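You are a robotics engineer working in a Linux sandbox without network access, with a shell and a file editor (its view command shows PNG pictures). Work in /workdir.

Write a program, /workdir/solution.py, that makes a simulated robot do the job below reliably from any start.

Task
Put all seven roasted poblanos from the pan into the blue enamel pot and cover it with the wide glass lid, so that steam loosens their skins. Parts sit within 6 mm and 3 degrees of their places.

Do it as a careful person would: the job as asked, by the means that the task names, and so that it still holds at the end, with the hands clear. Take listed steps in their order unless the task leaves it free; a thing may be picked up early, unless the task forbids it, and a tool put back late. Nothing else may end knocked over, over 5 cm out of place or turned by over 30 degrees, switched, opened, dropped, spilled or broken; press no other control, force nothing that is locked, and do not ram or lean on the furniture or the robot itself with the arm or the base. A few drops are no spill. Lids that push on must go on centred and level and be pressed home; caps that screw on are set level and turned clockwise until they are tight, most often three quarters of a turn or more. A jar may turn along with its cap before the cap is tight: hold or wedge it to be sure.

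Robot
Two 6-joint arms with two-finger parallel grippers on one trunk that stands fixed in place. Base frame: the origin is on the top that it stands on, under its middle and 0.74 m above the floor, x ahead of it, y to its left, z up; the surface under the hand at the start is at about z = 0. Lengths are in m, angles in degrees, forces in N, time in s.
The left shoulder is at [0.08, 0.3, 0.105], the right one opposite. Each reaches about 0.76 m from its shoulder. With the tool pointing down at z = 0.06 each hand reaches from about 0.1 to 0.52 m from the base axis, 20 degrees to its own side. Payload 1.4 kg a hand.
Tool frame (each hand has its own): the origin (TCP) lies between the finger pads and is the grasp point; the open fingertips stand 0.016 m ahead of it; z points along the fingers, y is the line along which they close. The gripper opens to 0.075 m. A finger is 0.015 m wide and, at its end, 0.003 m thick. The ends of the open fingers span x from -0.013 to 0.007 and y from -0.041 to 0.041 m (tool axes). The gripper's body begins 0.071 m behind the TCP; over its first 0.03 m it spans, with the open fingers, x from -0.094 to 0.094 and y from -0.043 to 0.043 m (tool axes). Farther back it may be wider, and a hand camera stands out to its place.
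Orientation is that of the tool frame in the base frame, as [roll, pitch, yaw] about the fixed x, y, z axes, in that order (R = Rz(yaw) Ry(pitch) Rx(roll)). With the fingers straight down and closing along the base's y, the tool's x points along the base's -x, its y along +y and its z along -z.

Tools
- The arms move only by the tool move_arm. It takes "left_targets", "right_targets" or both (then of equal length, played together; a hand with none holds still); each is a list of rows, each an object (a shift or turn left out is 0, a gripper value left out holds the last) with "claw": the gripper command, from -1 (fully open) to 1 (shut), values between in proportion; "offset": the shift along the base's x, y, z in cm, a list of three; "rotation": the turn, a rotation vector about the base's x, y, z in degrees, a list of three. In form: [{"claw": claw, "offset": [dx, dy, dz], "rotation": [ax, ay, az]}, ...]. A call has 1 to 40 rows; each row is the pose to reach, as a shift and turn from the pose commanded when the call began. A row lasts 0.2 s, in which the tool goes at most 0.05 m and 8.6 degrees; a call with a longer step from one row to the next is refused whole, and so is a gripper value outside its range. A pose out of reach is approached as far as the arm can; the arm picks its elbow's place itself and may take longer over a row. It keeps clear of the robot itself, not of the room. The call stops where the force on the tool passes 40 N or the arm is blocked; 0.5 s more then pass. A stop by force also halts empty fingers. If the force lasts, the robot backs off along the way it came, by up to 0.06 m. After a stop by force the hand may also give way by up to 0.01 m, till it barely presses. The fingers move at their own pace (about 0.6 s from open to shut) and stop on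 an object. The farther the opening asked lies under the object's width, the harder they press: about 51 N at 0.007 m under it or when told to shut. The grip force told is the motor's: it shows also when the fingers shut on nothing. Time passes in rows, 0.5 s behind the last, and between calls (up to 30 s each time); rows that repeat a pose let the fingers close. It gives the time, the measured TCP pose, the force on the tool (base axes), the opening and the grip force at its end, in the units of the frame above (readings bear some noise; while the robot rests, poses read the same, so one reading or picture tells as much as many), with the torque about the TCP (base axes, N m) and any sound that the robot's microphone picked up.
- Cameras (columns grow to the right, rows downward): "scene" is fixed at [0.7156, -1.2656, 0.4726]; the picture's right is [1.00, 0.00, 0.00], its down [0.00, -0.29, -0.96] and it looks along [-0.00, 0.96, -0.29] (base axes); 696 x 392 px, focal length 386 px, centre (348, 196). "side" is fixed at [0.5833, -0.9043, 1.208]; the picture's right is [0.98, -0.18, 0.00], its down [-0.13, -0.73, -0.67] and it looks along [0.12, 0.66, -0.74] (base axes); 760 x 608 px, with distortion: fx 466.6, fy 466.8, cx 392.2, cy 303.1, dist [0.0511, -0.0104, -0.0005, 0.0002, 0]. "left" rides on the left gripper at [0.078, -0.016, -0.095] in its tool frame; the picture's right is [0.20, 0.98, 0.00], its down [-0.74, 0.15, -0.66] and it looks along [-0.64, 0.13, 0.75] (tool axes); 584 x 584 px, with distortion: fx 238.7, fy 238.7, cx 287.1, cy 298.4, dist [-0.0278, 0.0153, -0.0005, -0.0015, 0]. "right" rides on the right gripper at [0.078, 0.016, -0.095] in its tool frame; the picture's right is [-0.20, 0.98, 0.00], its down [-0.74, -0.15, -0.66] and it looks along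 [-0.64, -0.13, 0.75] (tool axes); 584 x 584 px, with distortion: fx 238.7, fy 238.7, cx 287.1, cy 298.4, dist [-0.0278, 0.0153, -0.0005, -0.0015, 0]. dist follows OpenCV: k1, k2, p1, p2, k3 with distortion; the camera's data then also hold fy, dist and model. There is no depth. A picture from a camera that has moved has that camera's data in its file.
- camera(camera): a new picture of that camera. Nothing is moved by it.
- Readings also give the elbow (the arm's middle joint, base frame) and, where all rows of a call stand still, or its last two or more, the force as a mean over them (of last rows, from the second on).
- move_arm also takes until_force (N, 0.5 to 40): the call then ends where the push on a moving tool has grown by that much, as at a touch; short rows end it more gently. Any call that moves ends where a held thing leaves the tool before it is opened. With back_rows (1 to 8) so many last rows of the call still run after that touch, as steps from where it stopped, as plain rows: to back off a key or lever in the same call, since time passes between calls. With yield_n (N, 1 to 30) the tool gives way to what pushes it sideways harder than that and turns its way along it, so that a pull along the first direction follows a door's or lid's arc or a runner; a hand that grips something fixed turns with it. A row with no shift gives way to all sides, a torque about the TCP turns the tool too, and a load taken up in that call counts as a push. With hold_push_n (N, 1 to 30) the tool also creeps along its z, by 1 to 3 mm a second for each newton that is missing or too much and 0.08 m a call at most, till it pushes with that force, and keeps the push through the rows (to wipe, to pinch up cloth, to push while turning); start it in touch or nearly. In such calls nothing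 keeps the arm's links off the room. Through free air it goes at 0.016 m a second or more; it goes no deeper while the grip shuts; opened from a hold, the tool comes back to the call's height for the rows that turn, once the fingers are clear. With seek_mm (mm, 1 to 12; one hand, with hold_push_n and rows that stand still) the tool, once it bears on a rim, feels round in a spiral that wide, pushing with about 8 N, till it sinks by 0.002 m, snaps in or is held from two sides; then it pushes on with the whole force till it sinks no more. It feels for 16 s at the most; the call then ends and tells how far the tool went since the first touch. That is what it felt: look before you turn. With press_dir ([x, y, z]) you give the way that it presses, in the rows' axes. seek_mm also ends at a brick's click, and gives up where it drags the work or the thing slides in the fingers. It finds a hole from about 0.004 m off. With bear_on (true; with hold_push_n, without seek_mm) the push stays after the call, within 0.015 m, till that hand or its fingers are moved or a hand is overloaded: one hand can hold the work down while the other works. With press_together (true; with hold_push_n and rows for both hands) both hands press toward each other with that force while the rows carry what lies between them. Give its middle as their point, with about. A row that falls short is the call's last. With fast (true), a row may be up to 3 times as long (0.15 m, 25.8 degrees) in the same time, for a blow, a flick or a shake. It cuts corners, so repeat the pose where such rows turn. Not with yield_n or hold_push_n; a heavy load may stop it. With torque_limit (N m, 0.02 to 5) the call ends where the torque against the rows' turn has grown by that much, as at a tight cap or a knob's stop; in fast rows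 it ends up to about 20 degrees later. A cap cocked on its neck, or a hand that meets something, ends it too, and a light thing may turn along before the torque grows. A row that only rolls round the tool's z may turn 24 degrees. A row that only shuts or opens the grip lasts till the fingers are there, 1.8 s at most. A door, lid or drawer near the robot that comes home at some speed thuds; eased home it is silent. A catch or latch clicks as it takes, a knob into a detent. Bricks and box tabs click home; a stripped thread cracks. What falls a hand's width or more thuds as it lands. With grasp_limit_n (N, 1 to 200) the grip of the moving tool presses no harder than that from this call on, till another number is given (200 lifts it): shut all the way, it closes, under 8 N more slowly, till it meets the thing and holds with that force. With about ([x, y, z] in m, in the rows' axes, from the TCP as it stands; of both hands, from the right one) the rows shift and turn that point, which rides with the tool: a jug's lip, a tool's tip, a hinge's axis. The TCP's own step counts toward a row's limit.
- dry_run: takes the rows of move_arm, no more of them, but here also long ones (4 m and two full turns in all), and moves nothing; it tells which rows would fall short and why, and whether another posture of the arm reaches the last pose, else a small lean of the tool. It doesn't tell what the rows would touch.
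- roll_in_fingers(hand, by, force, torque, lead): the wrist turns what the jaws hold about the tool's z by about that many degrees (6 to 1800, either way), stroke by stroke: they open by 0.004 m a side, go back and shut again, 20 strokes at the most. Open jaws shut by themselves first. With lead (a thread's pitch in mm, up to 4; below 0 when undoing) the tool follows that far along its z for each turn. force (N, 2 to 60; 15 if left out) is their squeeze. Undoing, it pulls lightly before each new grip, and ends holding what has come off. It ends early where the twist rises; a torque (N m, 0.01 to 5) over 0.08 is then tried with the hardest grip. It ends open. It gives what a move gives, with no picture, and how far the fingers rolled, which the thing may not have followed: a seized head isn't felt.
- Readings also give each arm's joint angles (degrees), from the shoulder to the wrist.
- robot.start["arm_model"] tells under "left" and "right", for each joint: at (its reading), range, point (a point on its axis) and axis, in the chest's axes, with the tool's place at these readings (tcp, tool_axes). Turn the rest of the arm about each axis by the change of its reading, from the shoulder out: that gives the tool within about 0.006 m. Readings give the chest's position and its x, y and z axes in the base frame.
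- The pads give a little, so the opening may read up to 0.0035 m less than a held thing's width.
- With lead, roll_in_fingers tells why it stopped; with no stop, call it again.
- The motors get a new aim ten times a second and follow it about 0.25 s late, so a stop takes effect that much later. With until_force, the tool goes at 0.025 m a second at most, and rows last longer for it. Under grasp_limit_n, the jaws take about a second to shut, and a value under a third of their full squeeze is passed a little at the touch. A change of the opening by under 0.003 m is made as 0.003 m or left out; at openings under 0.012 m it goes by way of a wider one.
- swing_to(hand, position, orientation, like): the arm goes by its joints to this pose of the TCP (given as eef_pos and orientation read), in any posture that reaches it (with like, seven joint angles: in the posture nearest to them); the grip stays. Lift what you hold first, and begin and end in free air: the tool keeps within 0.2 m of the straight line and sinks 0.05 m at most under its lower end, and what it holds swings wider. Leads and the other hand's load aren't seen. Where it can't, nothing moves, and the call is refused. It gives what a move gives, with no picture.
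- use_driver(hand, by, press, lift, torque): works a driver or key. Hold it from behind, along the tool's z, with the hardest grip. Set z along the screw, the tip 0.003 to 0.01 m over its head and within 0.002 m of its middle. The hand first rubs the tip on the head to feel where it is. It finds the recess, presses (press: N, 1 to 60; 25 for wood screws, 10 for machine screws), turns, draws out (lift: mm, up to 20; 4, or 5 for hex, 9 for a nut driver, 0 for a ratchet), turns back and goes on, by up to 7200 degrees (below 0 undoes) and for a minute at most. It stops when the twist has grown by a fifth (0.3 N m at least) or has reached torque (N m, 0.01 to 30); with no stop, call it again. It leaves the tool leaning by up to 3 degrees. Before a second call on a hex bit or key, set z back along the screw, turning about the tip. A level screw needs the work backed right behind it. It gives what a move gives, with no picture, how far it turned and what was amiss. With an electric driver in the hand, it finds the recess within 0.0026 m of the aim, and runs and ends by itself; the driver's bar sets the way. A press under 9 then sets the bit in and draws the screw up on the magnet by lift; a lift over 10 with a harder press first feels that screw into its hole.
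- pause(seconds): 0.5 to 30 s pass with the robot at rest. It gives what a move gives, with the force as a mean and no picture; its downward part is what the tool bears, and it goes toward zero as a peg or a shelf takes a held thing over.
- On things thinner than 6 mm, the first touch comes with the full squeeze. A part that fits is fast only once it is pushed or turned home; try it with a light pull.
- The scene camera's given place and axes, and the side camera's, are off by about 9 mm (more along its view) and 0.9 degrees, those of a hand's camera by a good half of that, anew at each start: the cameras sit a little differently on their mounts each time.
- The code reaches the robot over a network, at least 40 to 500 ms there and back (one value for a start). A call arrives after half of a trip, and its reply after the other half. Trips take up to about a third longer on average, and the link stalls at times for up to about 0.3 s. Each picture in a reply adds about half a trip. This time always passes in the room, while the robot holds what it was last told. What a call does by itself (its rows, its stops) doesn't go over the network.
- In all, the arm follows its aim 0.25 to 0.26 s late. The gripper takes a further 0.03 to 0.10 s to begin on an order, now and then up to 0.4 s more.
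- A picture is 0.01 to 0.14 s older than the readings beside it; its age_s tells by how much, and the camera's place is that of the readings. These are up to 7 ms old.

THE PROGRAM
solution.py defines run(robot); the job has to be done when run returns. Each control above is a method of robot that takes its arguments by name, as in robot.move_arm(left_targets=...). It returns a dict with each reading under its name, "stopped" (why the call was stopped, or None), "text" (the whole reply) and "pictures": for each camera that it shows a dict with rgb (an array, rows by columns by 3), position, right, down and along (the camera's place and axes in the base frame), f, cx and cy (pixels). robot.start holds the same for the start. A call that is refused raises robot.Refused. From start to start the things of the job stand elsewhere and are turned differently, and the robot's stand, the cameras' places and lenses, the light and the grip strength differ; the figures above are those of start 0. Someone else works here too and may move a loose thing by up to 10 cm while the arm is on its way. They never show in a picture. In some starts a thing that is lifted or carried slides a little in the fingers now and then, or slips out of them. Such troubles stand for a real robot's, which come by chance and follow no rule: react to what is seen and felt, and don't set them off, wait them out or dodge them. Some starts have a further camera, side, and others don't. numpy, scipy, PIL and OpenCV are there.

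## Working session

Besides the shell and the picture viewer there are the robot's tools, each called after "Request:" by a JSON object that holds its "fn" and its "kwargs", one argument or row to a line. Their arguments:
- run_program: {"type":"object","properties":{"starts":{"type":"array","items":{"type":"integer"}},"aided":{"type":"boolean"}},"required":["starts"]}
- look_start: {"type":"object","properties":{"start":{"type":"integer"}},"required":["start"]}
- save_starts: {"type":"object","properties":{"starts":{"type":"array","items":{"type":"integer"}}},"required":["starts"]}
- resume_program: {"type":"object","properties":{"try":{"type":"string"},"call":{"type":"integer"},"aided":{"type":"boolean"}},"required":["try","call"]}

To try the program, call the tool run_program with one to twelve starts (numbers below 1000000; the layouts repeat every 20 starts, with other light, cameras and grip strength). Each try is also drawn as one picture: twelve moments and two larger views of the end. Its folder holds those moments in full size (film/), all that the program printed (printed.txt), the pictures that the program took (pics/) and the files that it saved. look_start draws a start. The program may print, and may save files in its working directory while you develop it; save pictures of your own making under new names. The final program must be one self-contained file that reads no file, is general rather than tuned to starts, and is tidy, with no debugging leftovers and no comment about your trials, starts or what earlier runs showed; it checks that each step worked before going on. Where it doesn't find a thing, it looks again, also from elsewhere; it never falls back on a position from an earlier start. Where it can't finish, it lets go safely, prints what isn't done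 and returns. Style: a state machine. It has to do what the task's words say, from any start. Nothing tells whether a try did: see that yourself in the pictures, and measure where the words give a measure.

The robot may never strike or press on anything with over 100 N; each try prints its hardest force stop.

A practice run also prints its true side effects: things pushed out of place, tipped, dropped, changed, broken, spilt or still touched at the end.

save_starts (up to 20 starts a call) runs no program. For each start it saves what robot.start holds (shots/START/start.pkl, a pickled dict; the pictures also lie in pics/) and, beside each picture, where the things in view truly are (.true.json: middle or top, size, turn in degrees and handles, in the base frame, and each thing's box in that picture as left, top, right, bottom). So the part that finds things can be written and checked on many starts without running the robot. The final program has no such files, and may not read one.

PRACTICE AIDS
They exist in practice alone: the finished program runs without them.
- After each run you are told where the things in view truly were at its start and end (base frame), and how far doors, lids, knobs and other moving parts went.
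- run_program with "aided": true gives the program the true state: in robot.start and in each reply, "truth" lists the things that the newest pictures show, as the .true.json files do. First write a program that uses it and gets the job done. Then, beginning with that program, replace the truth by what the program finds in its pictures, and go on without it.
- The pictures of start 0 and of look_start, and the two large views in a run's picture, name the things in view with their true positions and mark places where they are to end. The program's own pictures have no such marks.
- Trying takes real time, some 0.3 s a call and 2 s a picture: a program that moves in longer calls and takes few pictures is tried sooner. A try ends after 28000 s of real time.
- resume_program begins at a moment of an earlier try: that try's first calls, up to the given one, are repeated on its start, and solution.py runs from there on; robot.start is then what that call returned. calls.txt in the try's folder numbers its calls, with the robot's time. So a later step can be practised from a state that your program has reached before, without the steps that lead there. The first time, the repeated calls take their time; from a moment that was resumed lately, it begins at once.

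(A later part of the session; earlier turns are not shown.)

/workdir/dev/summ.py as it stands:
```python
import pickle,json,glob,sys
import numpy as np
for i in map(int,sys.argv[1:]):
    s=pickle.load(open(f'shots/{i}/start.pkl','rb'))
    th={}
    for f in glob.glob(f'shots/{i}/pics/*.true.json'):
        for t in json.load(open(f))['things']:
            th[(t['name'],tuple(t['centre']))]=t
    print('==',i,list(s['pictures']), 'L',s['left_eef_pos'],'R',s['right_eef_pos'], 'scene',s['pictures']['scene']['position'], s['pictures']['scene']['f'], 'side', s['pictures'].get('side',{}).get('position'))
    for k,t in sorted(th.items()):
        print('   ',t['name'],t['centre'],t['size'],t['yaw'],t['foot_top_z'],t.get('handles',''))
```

```bash
cd /workdir; python3 dev/summ.py 10 11 12 13 14 15 16 17 18 19 | grep -E "==|pot|pan|lid|mill sp"
```

```text
== 10 ['scene', 'right', 'left', 'side'] L [0.397, 0.2943, 0.1226] R [0.3982, -0.2942, 0.1233] scene [ 1.3706 -1.1616  0.8051] 334.2 side [1.8355 1.3935 1.4686]
    blue enamel pot [0.26, 0.036, 0.055] [0.353, 0.284, 0.11] 6.0 [0.0, 0.11] 
    mill spindle [0.255, -0.548, 0.098] [0.014, 0.014, 0.182] 90.0 [0.007, 0.189] 
    roasting pan [0.365, -0.301, 0.007] [0.3, 0.33, 0.014] 89.0 [0.0, 0.014] 
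    wide glass lid [0.405, 0.371, 0.03] [0.29, 0.29, 0.06] 92.0 [0.0, 0.06] [[0.405, 0.371, 0.052]]
== 11 ['scene', 'right', 'left', 'side'] L [0.3975, 0.294, 0.1145] R [0.3987, -0.2949, 0.122] scene [ 1.6619 -1.101   0.7097] 333.1 side [1.9121 1.938  1.5234]
    blue enamel pot [0.4, 0.08, 0.055] [0.353, 0.284, 0.11] 165.0 [0.0, 0.11] 
    mill spindle [0.305, -0.498, 0.098] [0.014, 0.014, 0.182] 90.0 [0.007, 0.189] 
    roasting pan [0.435, -0.258, 0.007] [0.3, 0.33, 0.014] 88.0 [0.0, 0.014] 
    wide glass lid [0.425, 0.423, 0.03] [0.29, 0.29, 0.06] 89.0 [0.0, 0.06] [[0.425, 0.423, 0.052]]
== 12 ['scene', 'right', 'left', 'side'] L [0.3983, 0.2942, 0.1191] R [0.3973, -0.2946, 0.1253] scene [ 1.8943 -1.3261  0.9128] 427.7 side [1.8052 1.4512 1.4951]
    blue enamel pot [0.337, 0.084, 0.055] [0.353, 0.284, 0.11] 169.0 [0.0, 0.11] 
    mill spindle [0.255, -0.498, 0.098] [0.014, 0.014, 0.182] 90.0 [0.007, 0.189] 
    roasting pan [0.382, -0.261, 0.007] [0.3, 0.33, 0.014] 91.0 [0.0, 0.014] 
    wide glass lid [0.364, 0.423, 0.03] [0.29, 0.29, 0.06] 94.0 [0.0, 0.06] [[0.364, 0.423, 0.052]]
== 13 ['scene', 'right', 'left', 'side'] L [0.3976, 0.2948, 0.1058] R [0.2034, -0.5182, 0.1226] scene [ 0.8704 -1.2678  0.7384] 440.0 side [ 2.2579 -1.0667  1.289 ]
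    blue enamel pot [0.356, -0.024, 0.055] [0.353, 0.284, 0.11] 174.0 [0.0, 0.11] 
    mill spindle [0.305, -0.598, 0.098] [0.014, 0.014, 0.182] 90.0 [0.007, 0.189] 
    wide glass lid [0.418, 0.321, 0.03] [0.29, 0.29, 0.06] 95.0 [0.0, 0.06] [[0.418, 0.321, 0.052]]
== 14 ['scene', 'right', 'left', 'side'] L [0.3976, 0.2949, 0.1138] R [0.3987, -0.2956, 0.1222] scene [ 2.1708 -1.1797  0.9091] 510.4 side [ 2.1695 -0.5034  1.1827]
    blue enamel pot [0.35, 0.08, 0.055] [0.353, 0.284, 0.11] 165.0 [0.0, 0.11] 
    mill spindle [0.255, -0.498, 0.098] [0.014, 0.014, 0.182] 90.0 [0.007, 0.189] 
    roasting pan [0.377, -0.263, 0.007] [0.3, 0.33, 0.014] 87.0 [0.0, 0.014] 
    wide glass lid [0.401, 0.422, 0.03] [0.29, 0.29, 0.06] 86.0 [0.0, 0.06] [[0.401, 0.422, 0.052]]
== 15 ['scene', 'right', 'left', 'side'] L [0.398, 0.2948, 0.1142] R [0.3983, -0.2944, 0.1218] scene [ 2.1766 -0.8077  0.7157] 349.1 side [ 1.8709 -0.607   1.3412]
    blue enamel pot [0.302, 0.087, 0.055] [0.353, 0.284, 0.11] 171.0 [0.0, 0.11] 
    mill spindle [0.255, -0.498, 0.098] [0.014, 0.014, 0.182] 90.0 [0.007, 0.189] 
    roasting pan [0.369, -0.265, 0.007] [0.3, 0.33, 0.014] 89.0 [0.0, 0.014] 
    wide glass lid [0.42, 0.43, 0.03] [0.29, 0.29, 0.06] -2.0 [0.0, 0.06] [[0.42, 0.43, 0.052]]
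== 16 ['scene', 'right', 'left', 'side'] L [0.3979, 0.2946, 0.1141] R [0.3984, -0.2948, 0.1218] scene [ 2.0247 -0.929   0.8203] 352.9 side [ 2.2114 -1.4012  1.4968]
    blue enamel pot [0.258, -0.005, 0.055] [0.353, 0.284, 0.11] 175.0 [0.0, 0.11] 
    mill spindle [0.255, -0.598, 0.098] [0.014, 0.014, 0.182] 90.0 [0.007, 0.189] 
    roasting pan [0.377, -0.346, 0.007] [0.3, 0.33, 0.014] 91.0 [0.0, 0.014] 
    wide glass lid [0.365, 0.323, 0.03] [0.29, 0.29, 0.06] 95.0 [0.0, 0.06] [[0.365, 0.323, 0.052]]
== 17 ['scene', 'right', 'left', 'side'] L [0.397, 0.2944, 0.1162] R [0.3982, -0.2952, 0.123] scene [ 1.693  -1.0582  0.7104] 330.4 side [1.8719 1.4723 1.5178]
    blue enamel pot [0.4, 0.13, 0.055] [0.353, 0.284, 0.11] 165.0 [0.0, 0.11] 
    mill spindle [0.305, -0.448, 0.098] [0.014, 0.014, 0.182] 90.0 [0.007, 0.189] 
    roasting pan [0.43, -0.212, 0.007] [0.3, 0.33, 0.014] 86.0 [0.0, 0.014] 
    wide glass lid [0.477, 0.489, 0.03] [0.29, 0.29, 0.06] 0.0 [0.0, 0.06] [[0.477, 0.489, 0.052]]
== 18 ['scene', 'right', 'left', 'side'] L [0.3979, 0.2941, 0.1178] R [0.3979, -0.2948, 0.1251] scene [ 1.937  -0.9091  0.8348] 341.4 side [2.0464 1.2864 1.5346]
    blue enamel pot [0.38, 0.135, 0.055] [0.353, 0.284, 0.11] 168.0 [0.0, 0.11] 
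    mill spindle [0.305, -0.448, 0.098] [0.014, 0.014, 0.182] 90.0 [0.007, 0.189] 
    roasting pan [0.441, -0.21, 0.007] [0.3, 0.33, 0.014] 90.0 [0.0, 0.014] 
    wide glass lid [0.425, 0.461, 0.03] [0.29, 0.29, 0.06] 90.0 [0.0, 0.06] [[0.425, 0.461, 0.052]]
== 19 ['scene', 'right', 'left', 'side'] L [0.3974, 0.2947, 0.1175] R [0.3978, -0.2945, 0.1242] scene [ 2.2229 -0.8029  0.6445] 351.2 side [1.8279 1.8786 1.1526]
    blue enamel pot [0.388, 0.134, 0.055] [0.353, 0.284, 0.11] -174.0 [0.0, 0.11] 
    mill spindle [0.305, -0.448, 0.098] [0.014, 0.014, 0.182] 90.0 [0.007, 0.189] 
    roasting pan [0.427, -0.207, 0.007] [0.3, 0.33, 0.014] 93.0 [0.0, 0.014] 
    wide glass lid [0.428, 0.488, 0.03] [0.29, 0.29, 0.06] -163.0 [0.0, 0.06] [[0.428, 0.488, 0.052]]
```

View /workdir/dev/all_scene.png

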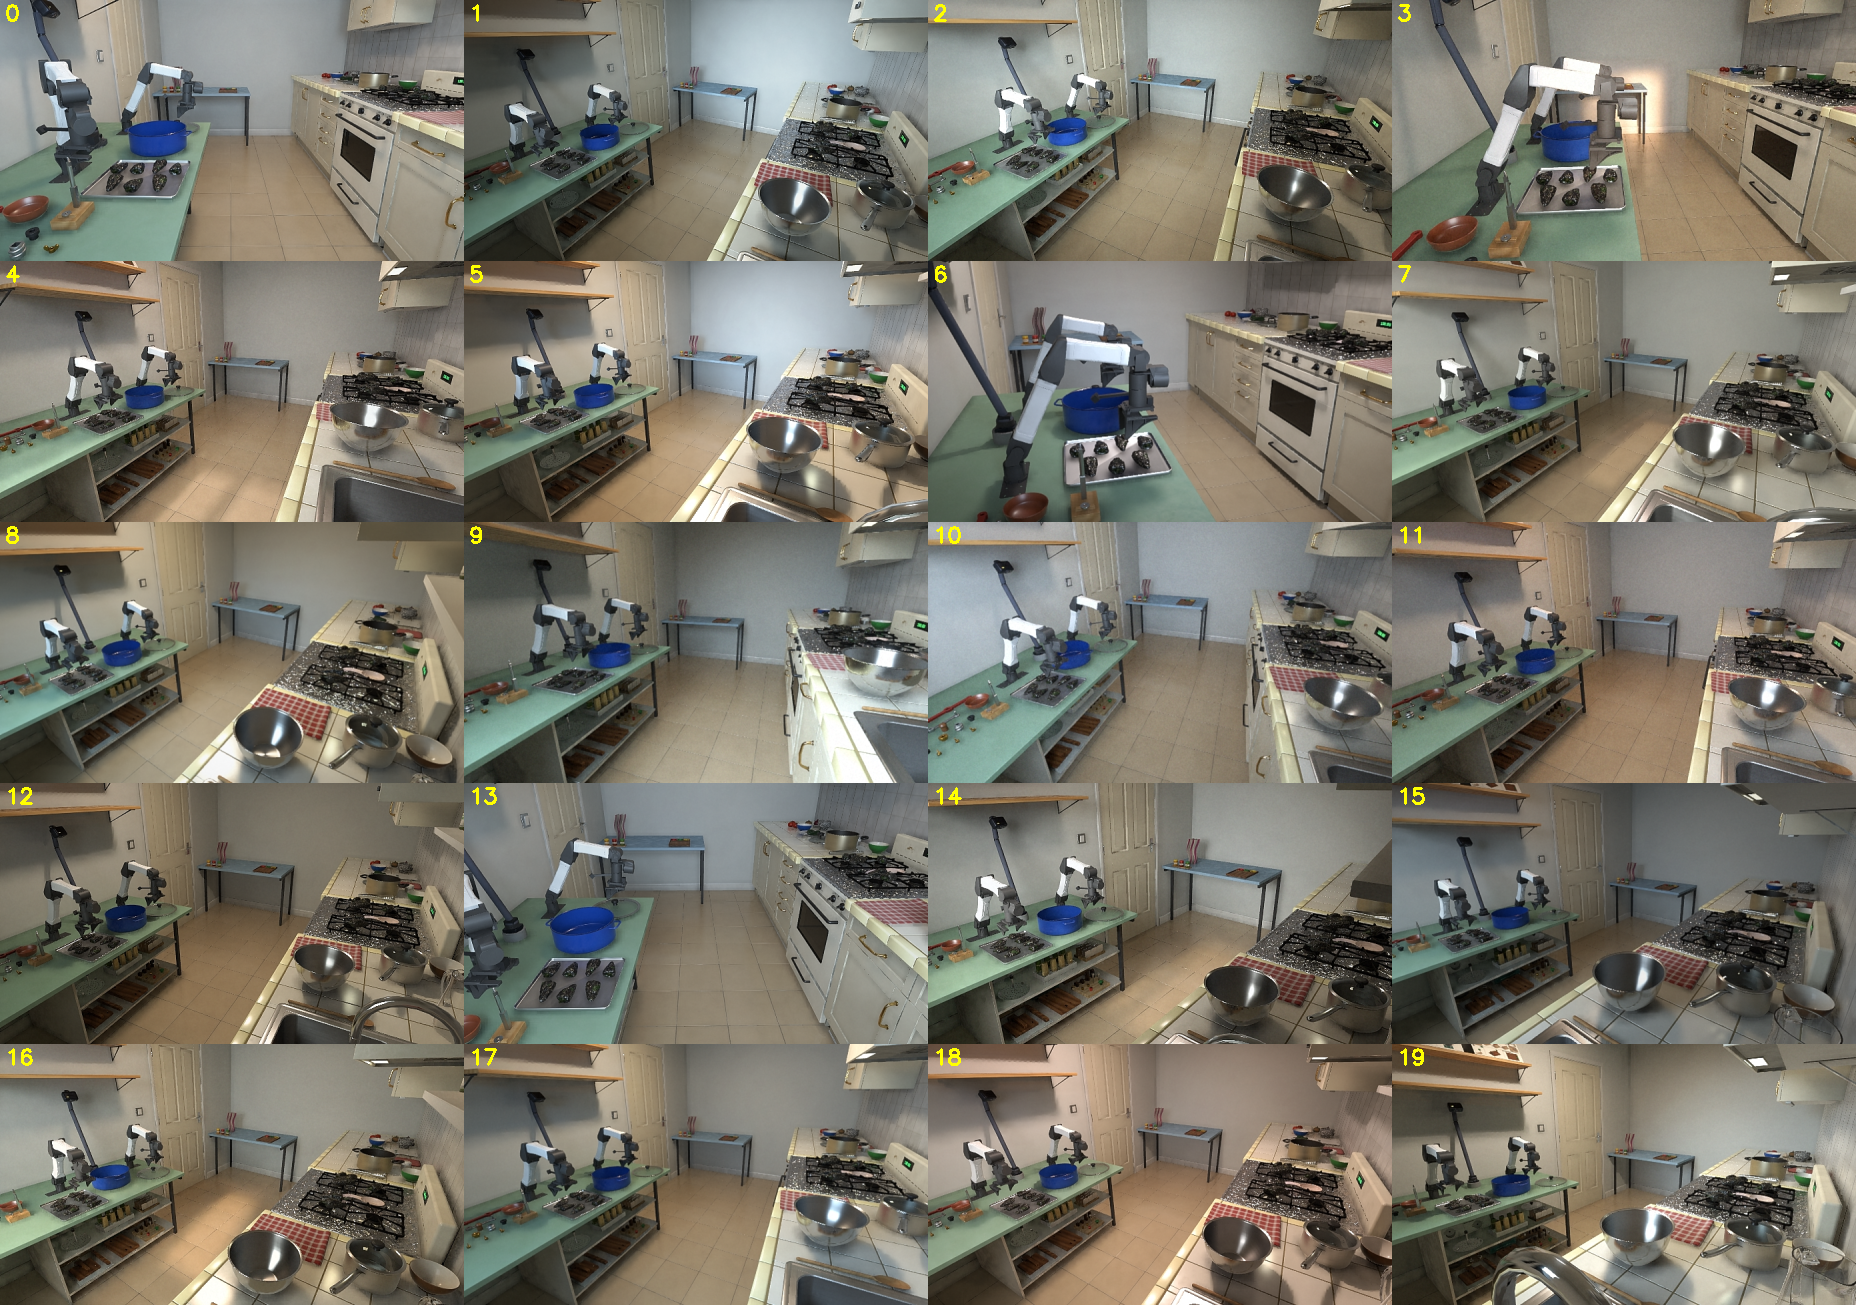

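View /workdir/dev/all_side.png

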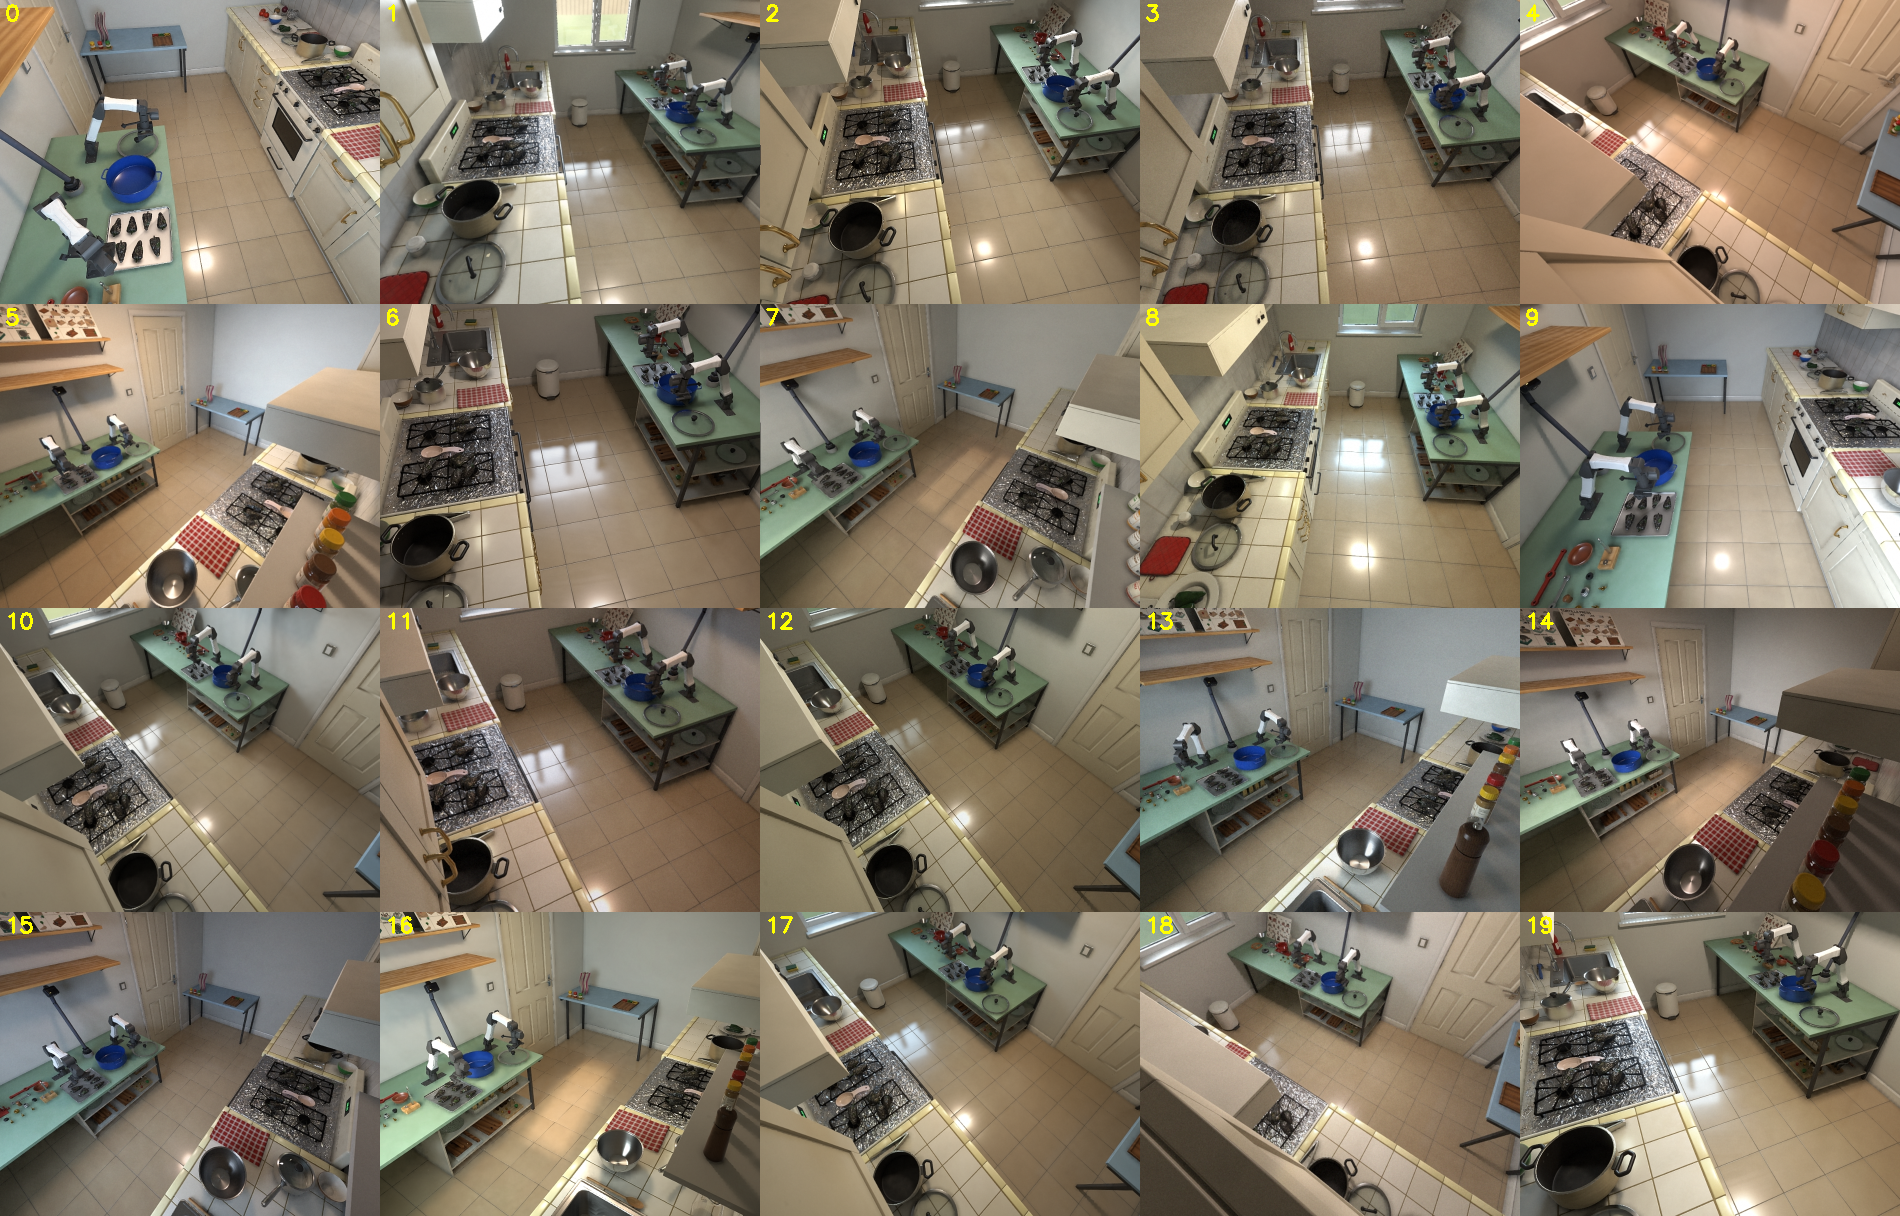

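View /workdir/dev/all_left.png

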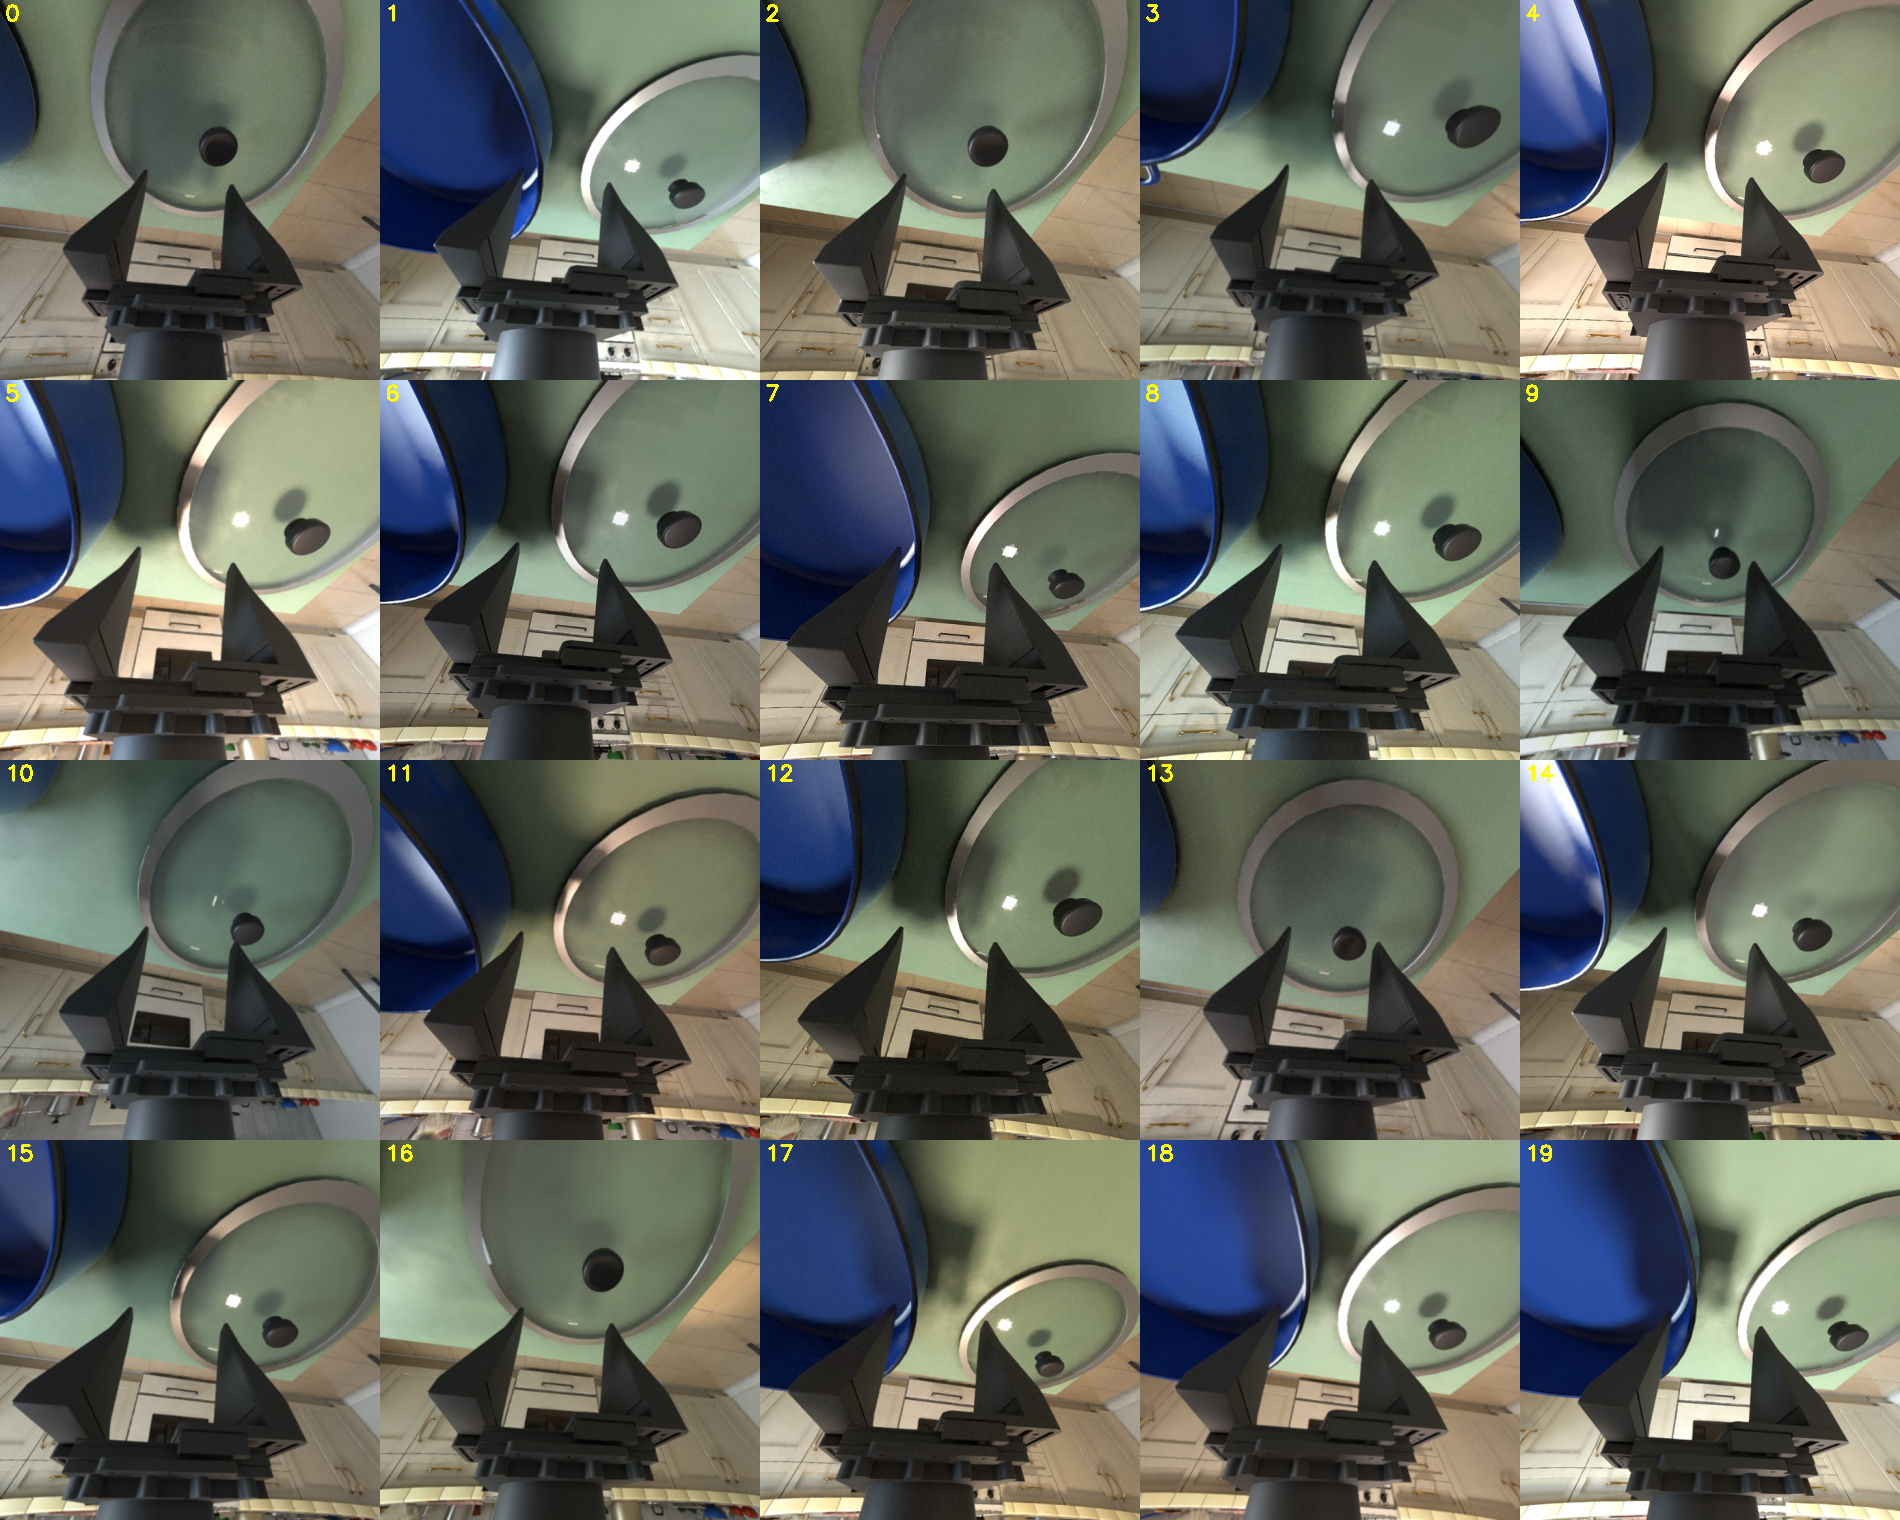

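View /workdir/dev/all_right.png

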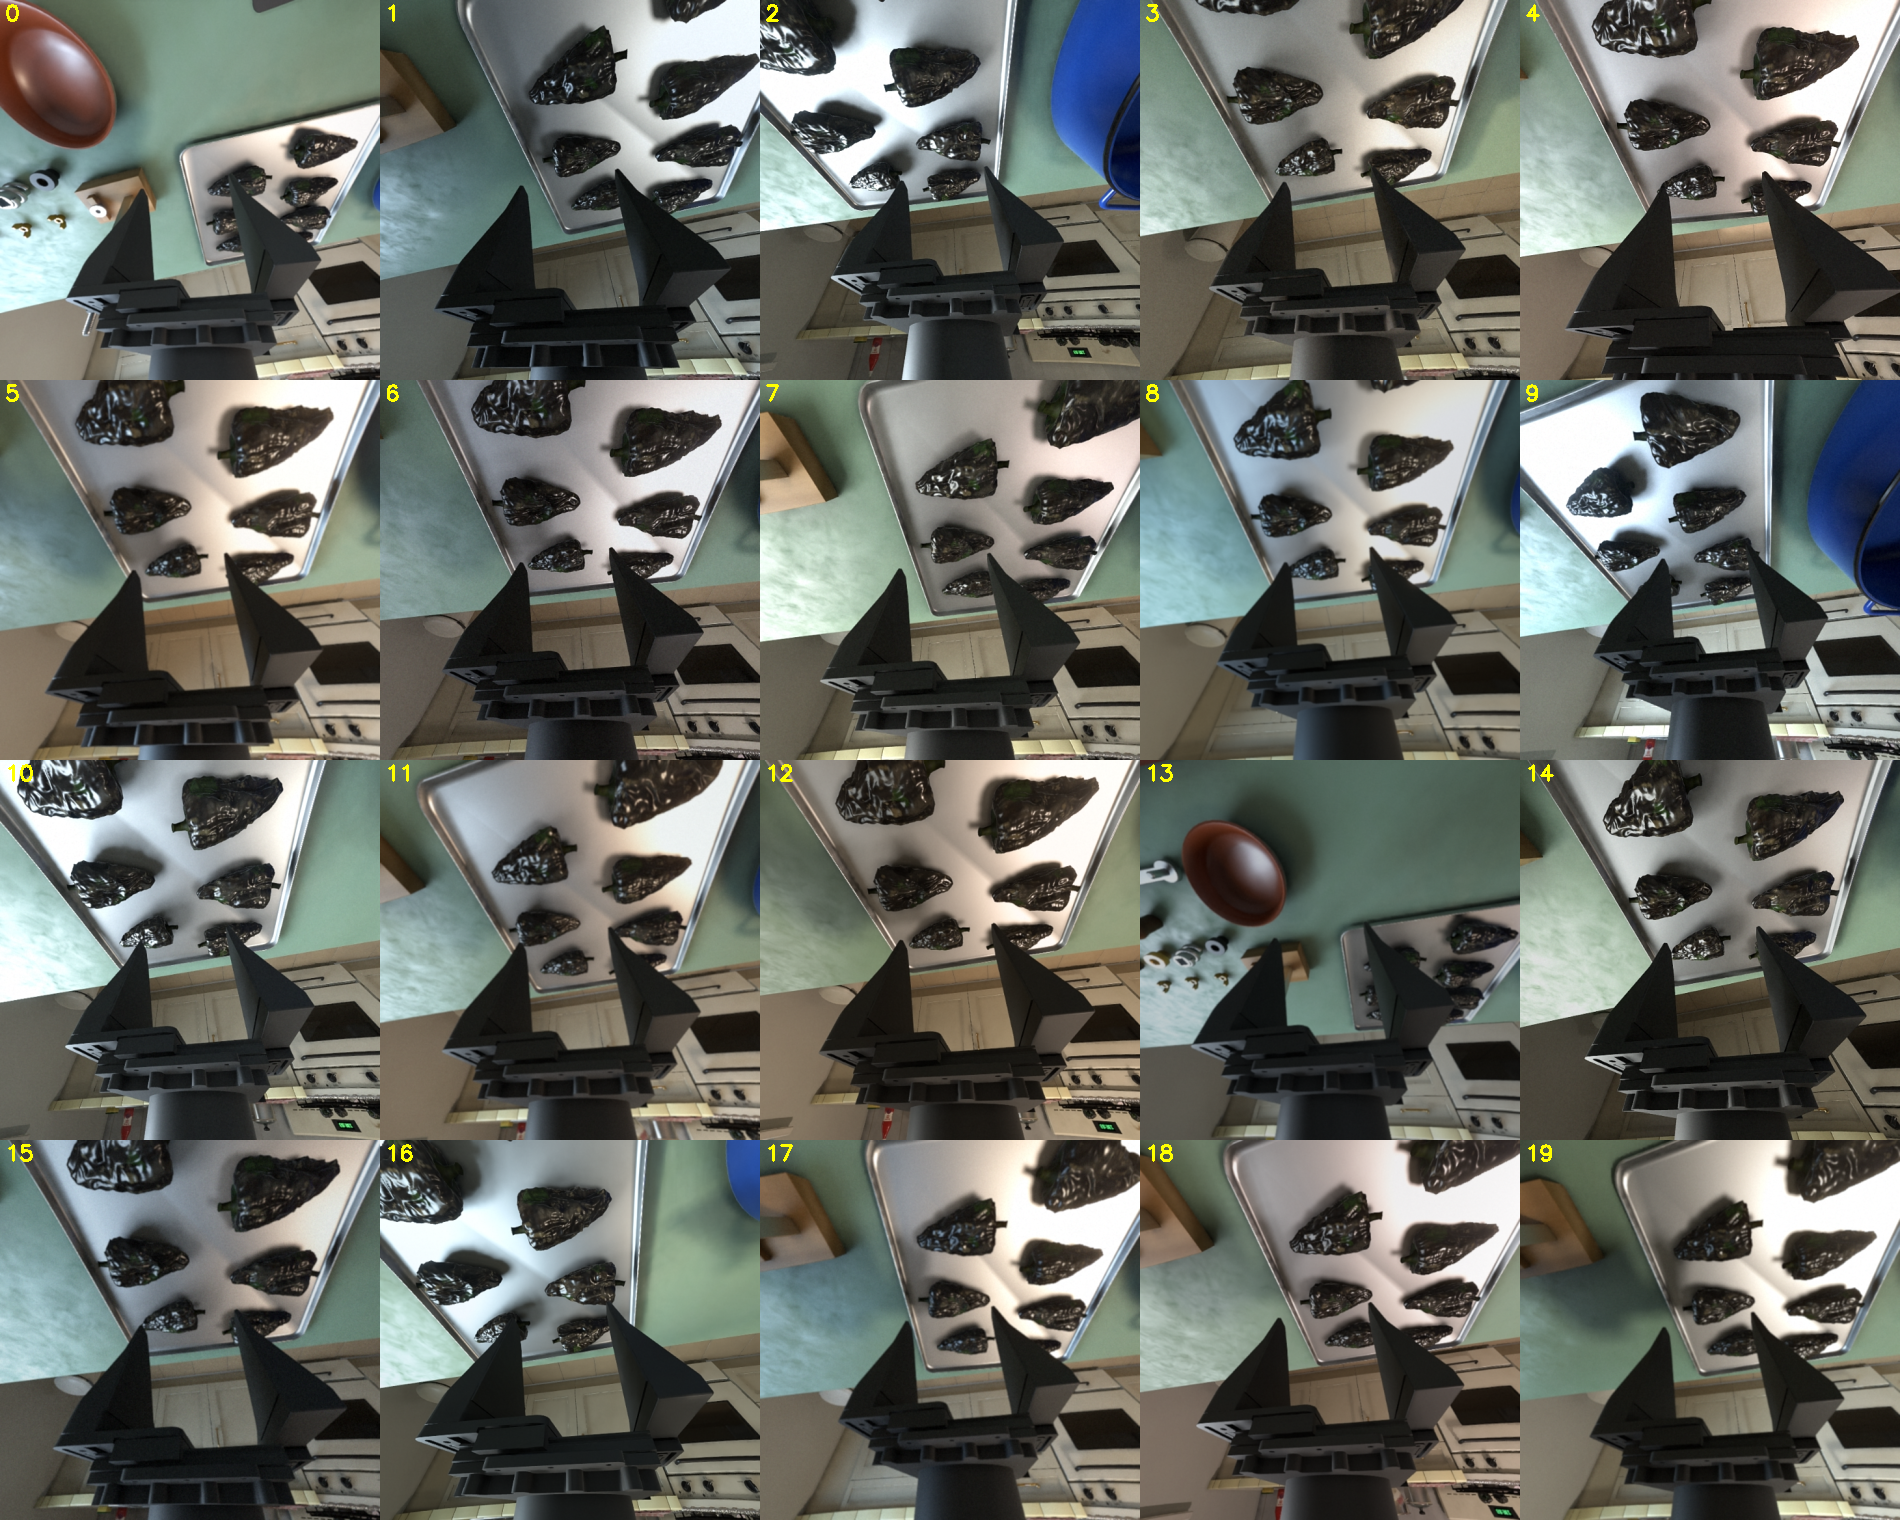

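```bash
cd /workdir; cat > dev/kin.py <<'E'
import numpy as np, pickle
from scipy.spatial.transform import Rotation as Rot
from scipy.optimize import least_squares
def rv(v): return Rot.from_rotvec(v).as_matrix()
class Kin:
    def __init__(s,start,hand):
        m=start['arm_model'][hand]
        k=[0,1,3,4,5,6]
        s.at=np.radians(m['at'])[k]; s.rng=np.radians(m['range'])[k]
        c=np.array(start['chest position'])
        s.pt=np.array(m['point'])[k]+c; a=np.array(m['axis'])[k]; s.ax=a/np.linalg.norm(a,axis=1)[:,None]
        s.tcp=np.array(m['tcp'])+c; s.R=Rot.from_matrix(np.array(m['tool_axes']).T).as_matrix()
    def fk(s,q,full=False):
        R=np.eye(3); t=np.zeros(3); P=[];A=[]
        for p,a,d in zip(s.pt,s.ax,q-s.at):
            P.append(R@p+t);A.append(R@a)
            r=rv(a*d); t=t+R@(p-r@p); R=R@r
        if full: return R@s.tcp+t,R@s.R,np.array(P),np.array(A)
        return R@s.tcp+t,R@s.R
    def ik(s,p,R,q0=None,margin=3):
        lo,hi=s.rng[:,0]+np.radians(margin),s.rng[:,1]-np.radians(margin)
        lo=lo.copy(); lo[2]=np.radians(28)
        q=np.clip(s.at if q0 is None else q0,lo,hi)
        for i in range(60):
            pp,RR,P,A=s.fk(q,True)
            e=np.r_[p-pp,0.2*Rot.from_matrix(R@RR.T).as_rotvec()]
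            if np.linalg.norm(e)<1e-4: break
            J=np.vstack([np.cross(A,pp-P).T,0.2*A.T])
            dq=np.linalg.solve(J.T@J+1e-4*np.eye(6),J.T@e)
            dq*=min(1,0.4/np.abs(dq).max())
            q=np.clip(q+dq,lo,hi)
        return q,np.linalg.norm(e)
R0=np.diag([-1.,1,-1])
def pose(yaw,tilt=0,az=None):
    az=yaw if az is None else az
    a=np.radians(az)
    return rv(np.radians(tilt)*np.array([np.sin(a),-np.cos(a),0]))@rv([0,0,np.radians(yaw)])@R0
if __name__=='__main__':
    st=pickle.load(open('shots/1/start.pkl','rb'))
    K=Kin(st,'left')
    print(np.degrees(K.at),K.pt,K.ax,K.tcp)
    for roll in (0,60,90,110):
      print('roll',roll)
      for z in (0.02,0.05,0.1,0.15,0.18,0.22,0.26,0.3):
        row=[]
        for r in (0.15,0.2,0.25,0.3,0.35,0.4,0.45,0.5,0.55,0.6):
            best=None
            for t in range(0,70,2):
                q,e=K.ik(np.array([0.06+r,0.3,z]),pose(roll,t,0))
                if e<1e-3: best=t;break
            row.append(best)
        print(z,row)
E
python3 dev/kin.py
```

```text
[ 0.55 25.13 75.93 79.57 89.23  0.76] [[0.0599 0.2999 0.064 ]
 [0.0799 0.2997 0.1049]
 [0.192  0.2986 0.344 ]
 [0.4439 0.2962 0.3558]
 [0.4826 0.2958 0.2814]
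 [0.4427 0.2957 0.2465]] [[ 0.          0.         -1.        ]
 [ 0.00969954  0.99995296  0.        ]
 [ 0.00969954  0.99995296  0.        ]
 [ 0.00969954  0.99995296  0.        ]
 [ 0.99989245 -0.00969993 -0.01099992]
 [ 0.01109944  0.01329933  0.99984995]] [0.3973 0.2938 0.116 ]
roll 0
0.02 [0, 0, 0, 0, 0, 0, 0, 10, 22, 32]
0.05 [0, 0, 0, 0, 0, 0, 2, 12, 24, 34]
0.1 [0, 0, 0, 0, 0, 0, 8, 18, 28, 40]
0.15 [0, 0, 0, 0, 4, 8, 14, 24, 34, 44]
0.18 [10, 6, 4, 6, 10, 14, 20, 28, 38, 48]
0.22 [22, 16, 14, 14, 16, 20, 26, 34, 44, 54]
0.26 [34, 26, 24, 24, 24, 28, 32, 42, 50, 58]
0.3 [42, 36, 32, 32, 32, 36, 40, 48, 56, 64]
roll 60
0.02 [0, 0, 0, 0, 0, 0, 0, 4, 16, 28]
0.05 [0, 0, 0, 0, 0, 0, 0, 8, 18, 30]
0.1 [0, 0, 0, 0, 0, 0, 4, 12, 24, 34]
0.15 [0, 0, 0, 0, 2, 6, 12, 18, 30, 40]
0.18 [12, 6, 4, 4, 8, 12, 16, 24, 34, 44]
0.22 [24, 16, 14, 14, 14, 18, 22, 30, 38, 48]
0.26 [36, 26, 22, 22, 22, 24, 30, 36, 46, 54]
0.3 [48, 36, 32, 30, 30, 32, 36, 44, 52, 60]
roll 90
0.02 [0, 0, 0, 0, 0, 0, 0, 0, 12, 22]
0.05 [0, 0, 0, 0, 0, 0, 0, 4, 14, 24]
0.1 [0, 0, 0, 0, 0, 0, 2, 8, 18, 30]
0.15 [4, 0, 0, 0, 0, 4, 8, 14, 24, 34]
0.18 [14, 6, 4, 4, 6, 8, 14, 18, 28, 38]
0.22 [28, 18, 14, 12, 14, 16, 20, 24, 34, 44]
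0.26 [44, 28, 22, 20, 20, 22, 26, 32, 40, 50]
0.3 [None, 36, 30, 28, 28, 30, 32, 38, 46, 56]
roll 110
0.02 [0, 0, 0, 0, 0, 0, 0, 0, 8, 20]
0.05 [0, 0, 0, 0, 0, 0, 0, 0, 10, 22]
0.1 [0, 0, 0, 0, 0, 0, 0, 6, 14, 26]
0.15 [6, 0, 0, 0, 0, 2, 6, 12, 20, 30]
0.18 [18, 8, 4, 4, 4, 8, 12, 16, 24, 34]
0.22 [30, 18, 14, 12, 12, 14, 18, 22, 30, 40]
0.26 [None, 28, 22, 20, 20, 20, 24, 28, 36, 46]
0.3 [None, 36, 30, 28, 26, 28, 30, 34, 42, 52]
```

```bash
cd /workdir; cat > dev/base0.py <<'E'
import numpy as np, pickle, cv2
from scipy.spatial.transform import Rotation as Rot
def rv(v): return Rot.from_rotvec(v).as_matrix()
R0=np.diag([-1.,1,-1])
def pose(yaw,tilt=0,az=None):
    az=yaw if az is None else az
    a=np.radians(az)
    return rv(np.radians(tilt)*np.array([np.sin(a),-np.cos(a),0]))@rv([0,0,np.radians(yaw)])@R0
class Arm:
    def __init__(s,robot,hand):
        s.robot=robot; s.hand=hand; s.read(robot.start); s.cp=s.p.copy(); s.cR=s.R.copy(); s.n=0
    def read(s,r):
        s.r=r
        s.p=np.array(r[s.hand+'_eef_pos']); s.R=Rot.from_euler('xyz',r[s.hand+'_orientation'],degrees=True).as_matrix()
    def go(s,p,R=None,claw=None,step=0.03,hold=1,**kw):
        R=s.cR if R is None else R
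        d=np.array(p)-s.cp; w=Rot.from_matrix(R@s.cR.T).as_rotvec(degrees=True)
        n=max(1,int(np.ceil(max(np.linalg.norm(d)/step,np.linalg.norm(w)/7))))
        rows=[dict(offset=(100*d*min(1,(i+1)/n)).tolist(),rotation=(w*min(1,(i+1)/n)).tolist()) for i in range(n+hold)]
        if claw is not None:
            for r in rows: r['claw']=claw
        r=s.robot.move_arm(**{s.hand+'_targets':rows},**kw)
        s.read(r); s.cp=np.array(p,float); s.cR=R
        print(s.hand,'cmd',np.round(p,4),'err mm',np.round(1000*(s.p-s.cp),1),'rot err',np.round(Rot.from_matrix(s.R@R.T).as_rotvec(degrees=True),1),'F',r[s.hand+'_ft_force'],'w',r[s.hand+'_gripper_width'],r[s.hand+'_grip_force'],'stop',r['stopped'],list(r['pictures']),'t',r['clock'])
        return r
    def snap(s,name,cam=None):
        r=s.robot.camera(camera=cam or s.hand)
        pickle.dump(r,open(name+'.pkl','wb'))
        return r
E
cat dev/base0.py > solution.py; cat >> solution.py <<'E'
def run(robot):
    R=Arm(robot,'right'); L=Arm(robot,'left')
    r=R.go([0.33,-0.28,0.24],pose(0,24))
    print(r['text']); print(r.keys())
    r=R.snap('a'); print(r['text']); print(r.keys())
    L.go([0.33,0.36,0.24],pose(10,24)); L.snap('b')
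    R.go([0.38,-0.30,0.22],pose(70,22,0)); R.snap('c')
    R.go([0.36,-0.08,0.25],pose(38,28,38)); R.snap('d')
    L.go([0.37,0.42,0.12],pose(22,22)); L.snap('e')
    L.go([0.30,0.39,0.09],pose(22,22)); L.snap('f')
    R.go([0.40,-0.22,0.10],pose(90,5,10)); R.snap('g')
E
```

```text
(no output)
```

Request:
{"fn": "run_program", "kwargs": {
  "starts": [5],
  "aided": true
}}

```text
start 5: the program ran to its end; ended at 18 s after 14 calls; force stops 0; side effects: none; picture: runs/002_start5/film.png
truly, at the start (base frame, m): blue enamel pot middle [0.35, 0.08, 0.055], turned 165.0 degrees; roasted poblano middle [0.488, -0.191, 0.021], turned -155.0 degrees; roasted poblano middle [0.412, -0.175, 0.021], turned 13.0 degrees; roasted poblano middle [0.332, -0.191, 0.021], turned -158.0 degrees; roasted poblano middle [0.252, -0.191, 0.021], turned -168.0 degrees; roasted poblano middle [0.456, -0.317, 0.021], turned 28.0 degrees; roasted poblano middle [0.37, -0.333, 0.021], turned -169.0 degrees; roasted poblano middle [0.287, -0.318, 0.021], turned 23.0 degrees; wide glass lid middle [0.374, 0.427, 0.03], turned 89.0 degrees; roasting pan middle [0.371, -0.255, 0.007], turned 90.0 degrees; mill spindle middle [0.255, -0.498, 0.098], turned 90.0 degrees; spindle block middle [0.255, -0.52, 0.019], turned 90.0 degrees; clay dish middle [0.11, -0.505, 0.019], turned 90.0 degrees; nylon bush middle [0.195, -0.602, 0.012], turned 90.0 degrees; feed worm middle [0.205, -0.665, 0.017], turned 90.0 degrees; corn husk tamale middle [0.301, 0.152, -0.284], turned 90.0 degrees
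truly, at the end (base frame, m): blue enamel pot middle [0.35, 0.08, 0.055], turned 165.0 degrees; roasted poblano middle [0.488, -0.191, 0.021], turned -155.0 degrees; roasted poblano middle [0.412, -0.175, 0.021], turned 13.0 degrees; roasted poblano middle [0.332, -0.191, 0.021], turned -158.0 degrees; roasted poblano middle [0.252, -0.191, 0.021], turned -168.0 degrees; roasted poblano middle [0.456, -0.317, 0.021], turned 28.0 degrees; roasted poblano middle [0.37, -0.333, 0.021], turned -169.0 degrees; roasted poblano middle [0.287, -0.318, 0.021], turned 23.0 degrees; wide glass lid middle [0.374, 0.427, 0.03], turned 89.0 degrees; roasting pan middle [0.371, -0.255, 0.007], turned 90.0 degrees; mill spindle middle [0.255, -0.498, 0.098], turned 90.0 degrees; spindle block middle [0.255, -0.52, 0.019], turned 90.0 degrees; slotted divider middle [0.283, 0.37, -0.31], turned 90.0 degrees; slotted divider middle [0.319, 0.37, -0.31], turned 90.0 degrees; slotted divider middle [0.247, 0.37, -0.31], turned 90.0 degrees; slotted divider middle [0.211, 0.37, -0.31], turned 90.0 degrees
right cmd [ 0.33 -0.28  0.24] err mm [ 0.3 -0.3  0.2] rot err [0.5 0.1 0.3] F [0.8, -1.0, 0.4] w 0.075 0.1 stop None [] t 1.9
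clock: 1.9
left_eef_pos: [0.3975, 0.2947, 0.1144]
left_orientation: [-179.4, -0.6, -179.7]
left_ft_force: [-1.2, -0.6, 0.4]
left_wrist_torque: [0.0, 0.01, 0.01]
left_gripper_width: 0.075
left_grip_force: 0.1
left_joint angles: [0.5, 25.1, 0.0, 76.3, 79.2, 89.4, 0.8]
left_elbow: [0.1921, 0.299, 0.3441]
right_eef_pos: [0.3303, -0.2803, 0.2402]
right_orientation: [179.5, 23.9, -179.9]
right_ft_force: [0.8, -1.0, 0.4]
right_wrist_torque: [0.07, 0.04, 0.04]
right_gripper_width: 0.075
right_grip_force: 0.1
right_joint angles: [4.2, -7.2, 0.0, 84.9, 78.3, 91.1, 3.8]
right_elbow: [0.047, -0.301, 0.3672]
right joints allow a turn about the tool's z of: [120.0, -130.0]
chest position: [-0.0001, -0.0002, 0.1051]
chest axes: [[1.0, 0.0, 0.0], [0.0, 1.0, 0.0], [0.0, 0.0, 1.0]]
dict_keys(['stopped', 'text', 'clock', 'left_eef_pos', 'left_orientation', 'left_ft_force', 'left_wrist_torque', 'left_gripper_width', 'left_grip_force', 'left_joint angles', 'left_elbow', 'right_eef_pos', 'right_orientation', 'right_ft_force', 'right_wrist_torque', 'right_gripper_width', 'right_grip_force', 'right_joint angles', 'right_elbow', "right joints allow a turn about the tool's z of", 'chest position', 'chest axes', 'truth', 'pictures'])
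taken
dict_keys(['stopped', 'text', 'taken', 'truth', 'pictures'])
left cmd [0.33 0.36 0.24] err mm [ 2.7  0.8 -4.2] rot err [0.4 0.5 0.4] F [1.4, -0.7, -1.1] w 0.075 0.1 stop None [] t 4.4
right cmd [ 0.38 -0.3   0.22] err mm [-3.   1.3  6.7] rot err [ 0.9 -0.5 -0.9] F [-0.8, -0.4, 2.1] w 0.075 0.1 stop None [] t 7.8
right cmd [ 0.36 -0.08  0.25] err mm [-1.9 -7.7 -1.1] rot err [-1.1  0.2  0.6] F [-4.5, -3.2, -5.8] w 0.075 0.1 stop None [] t 10.7
left cmd [0.37 0.42 0.12] err mm [-2.1 -0.2  5.1] rot err [ 0.1 -0.4 -1.1] F [0.3, -0.7, 2.3] w 0.075 0.0 stop None [] t 13.0
left cmd [0.3  0.39 0.09] err mm [ 0.  -0.4  2. ] rot err [-0.6  0.5 -0.6] F [2.2, 3.0, 1.4] w 0.075 0.1 stop None [] t 14.9
right cmd [ 0.4  -0.22  0.1 ] err mm [0.7 1.1 7.6] rot err [ 1.  -0.3 -0.5] F [0.4, 0.9, 3.0] w 0.075 0.1 stop None [] t 18.0
```

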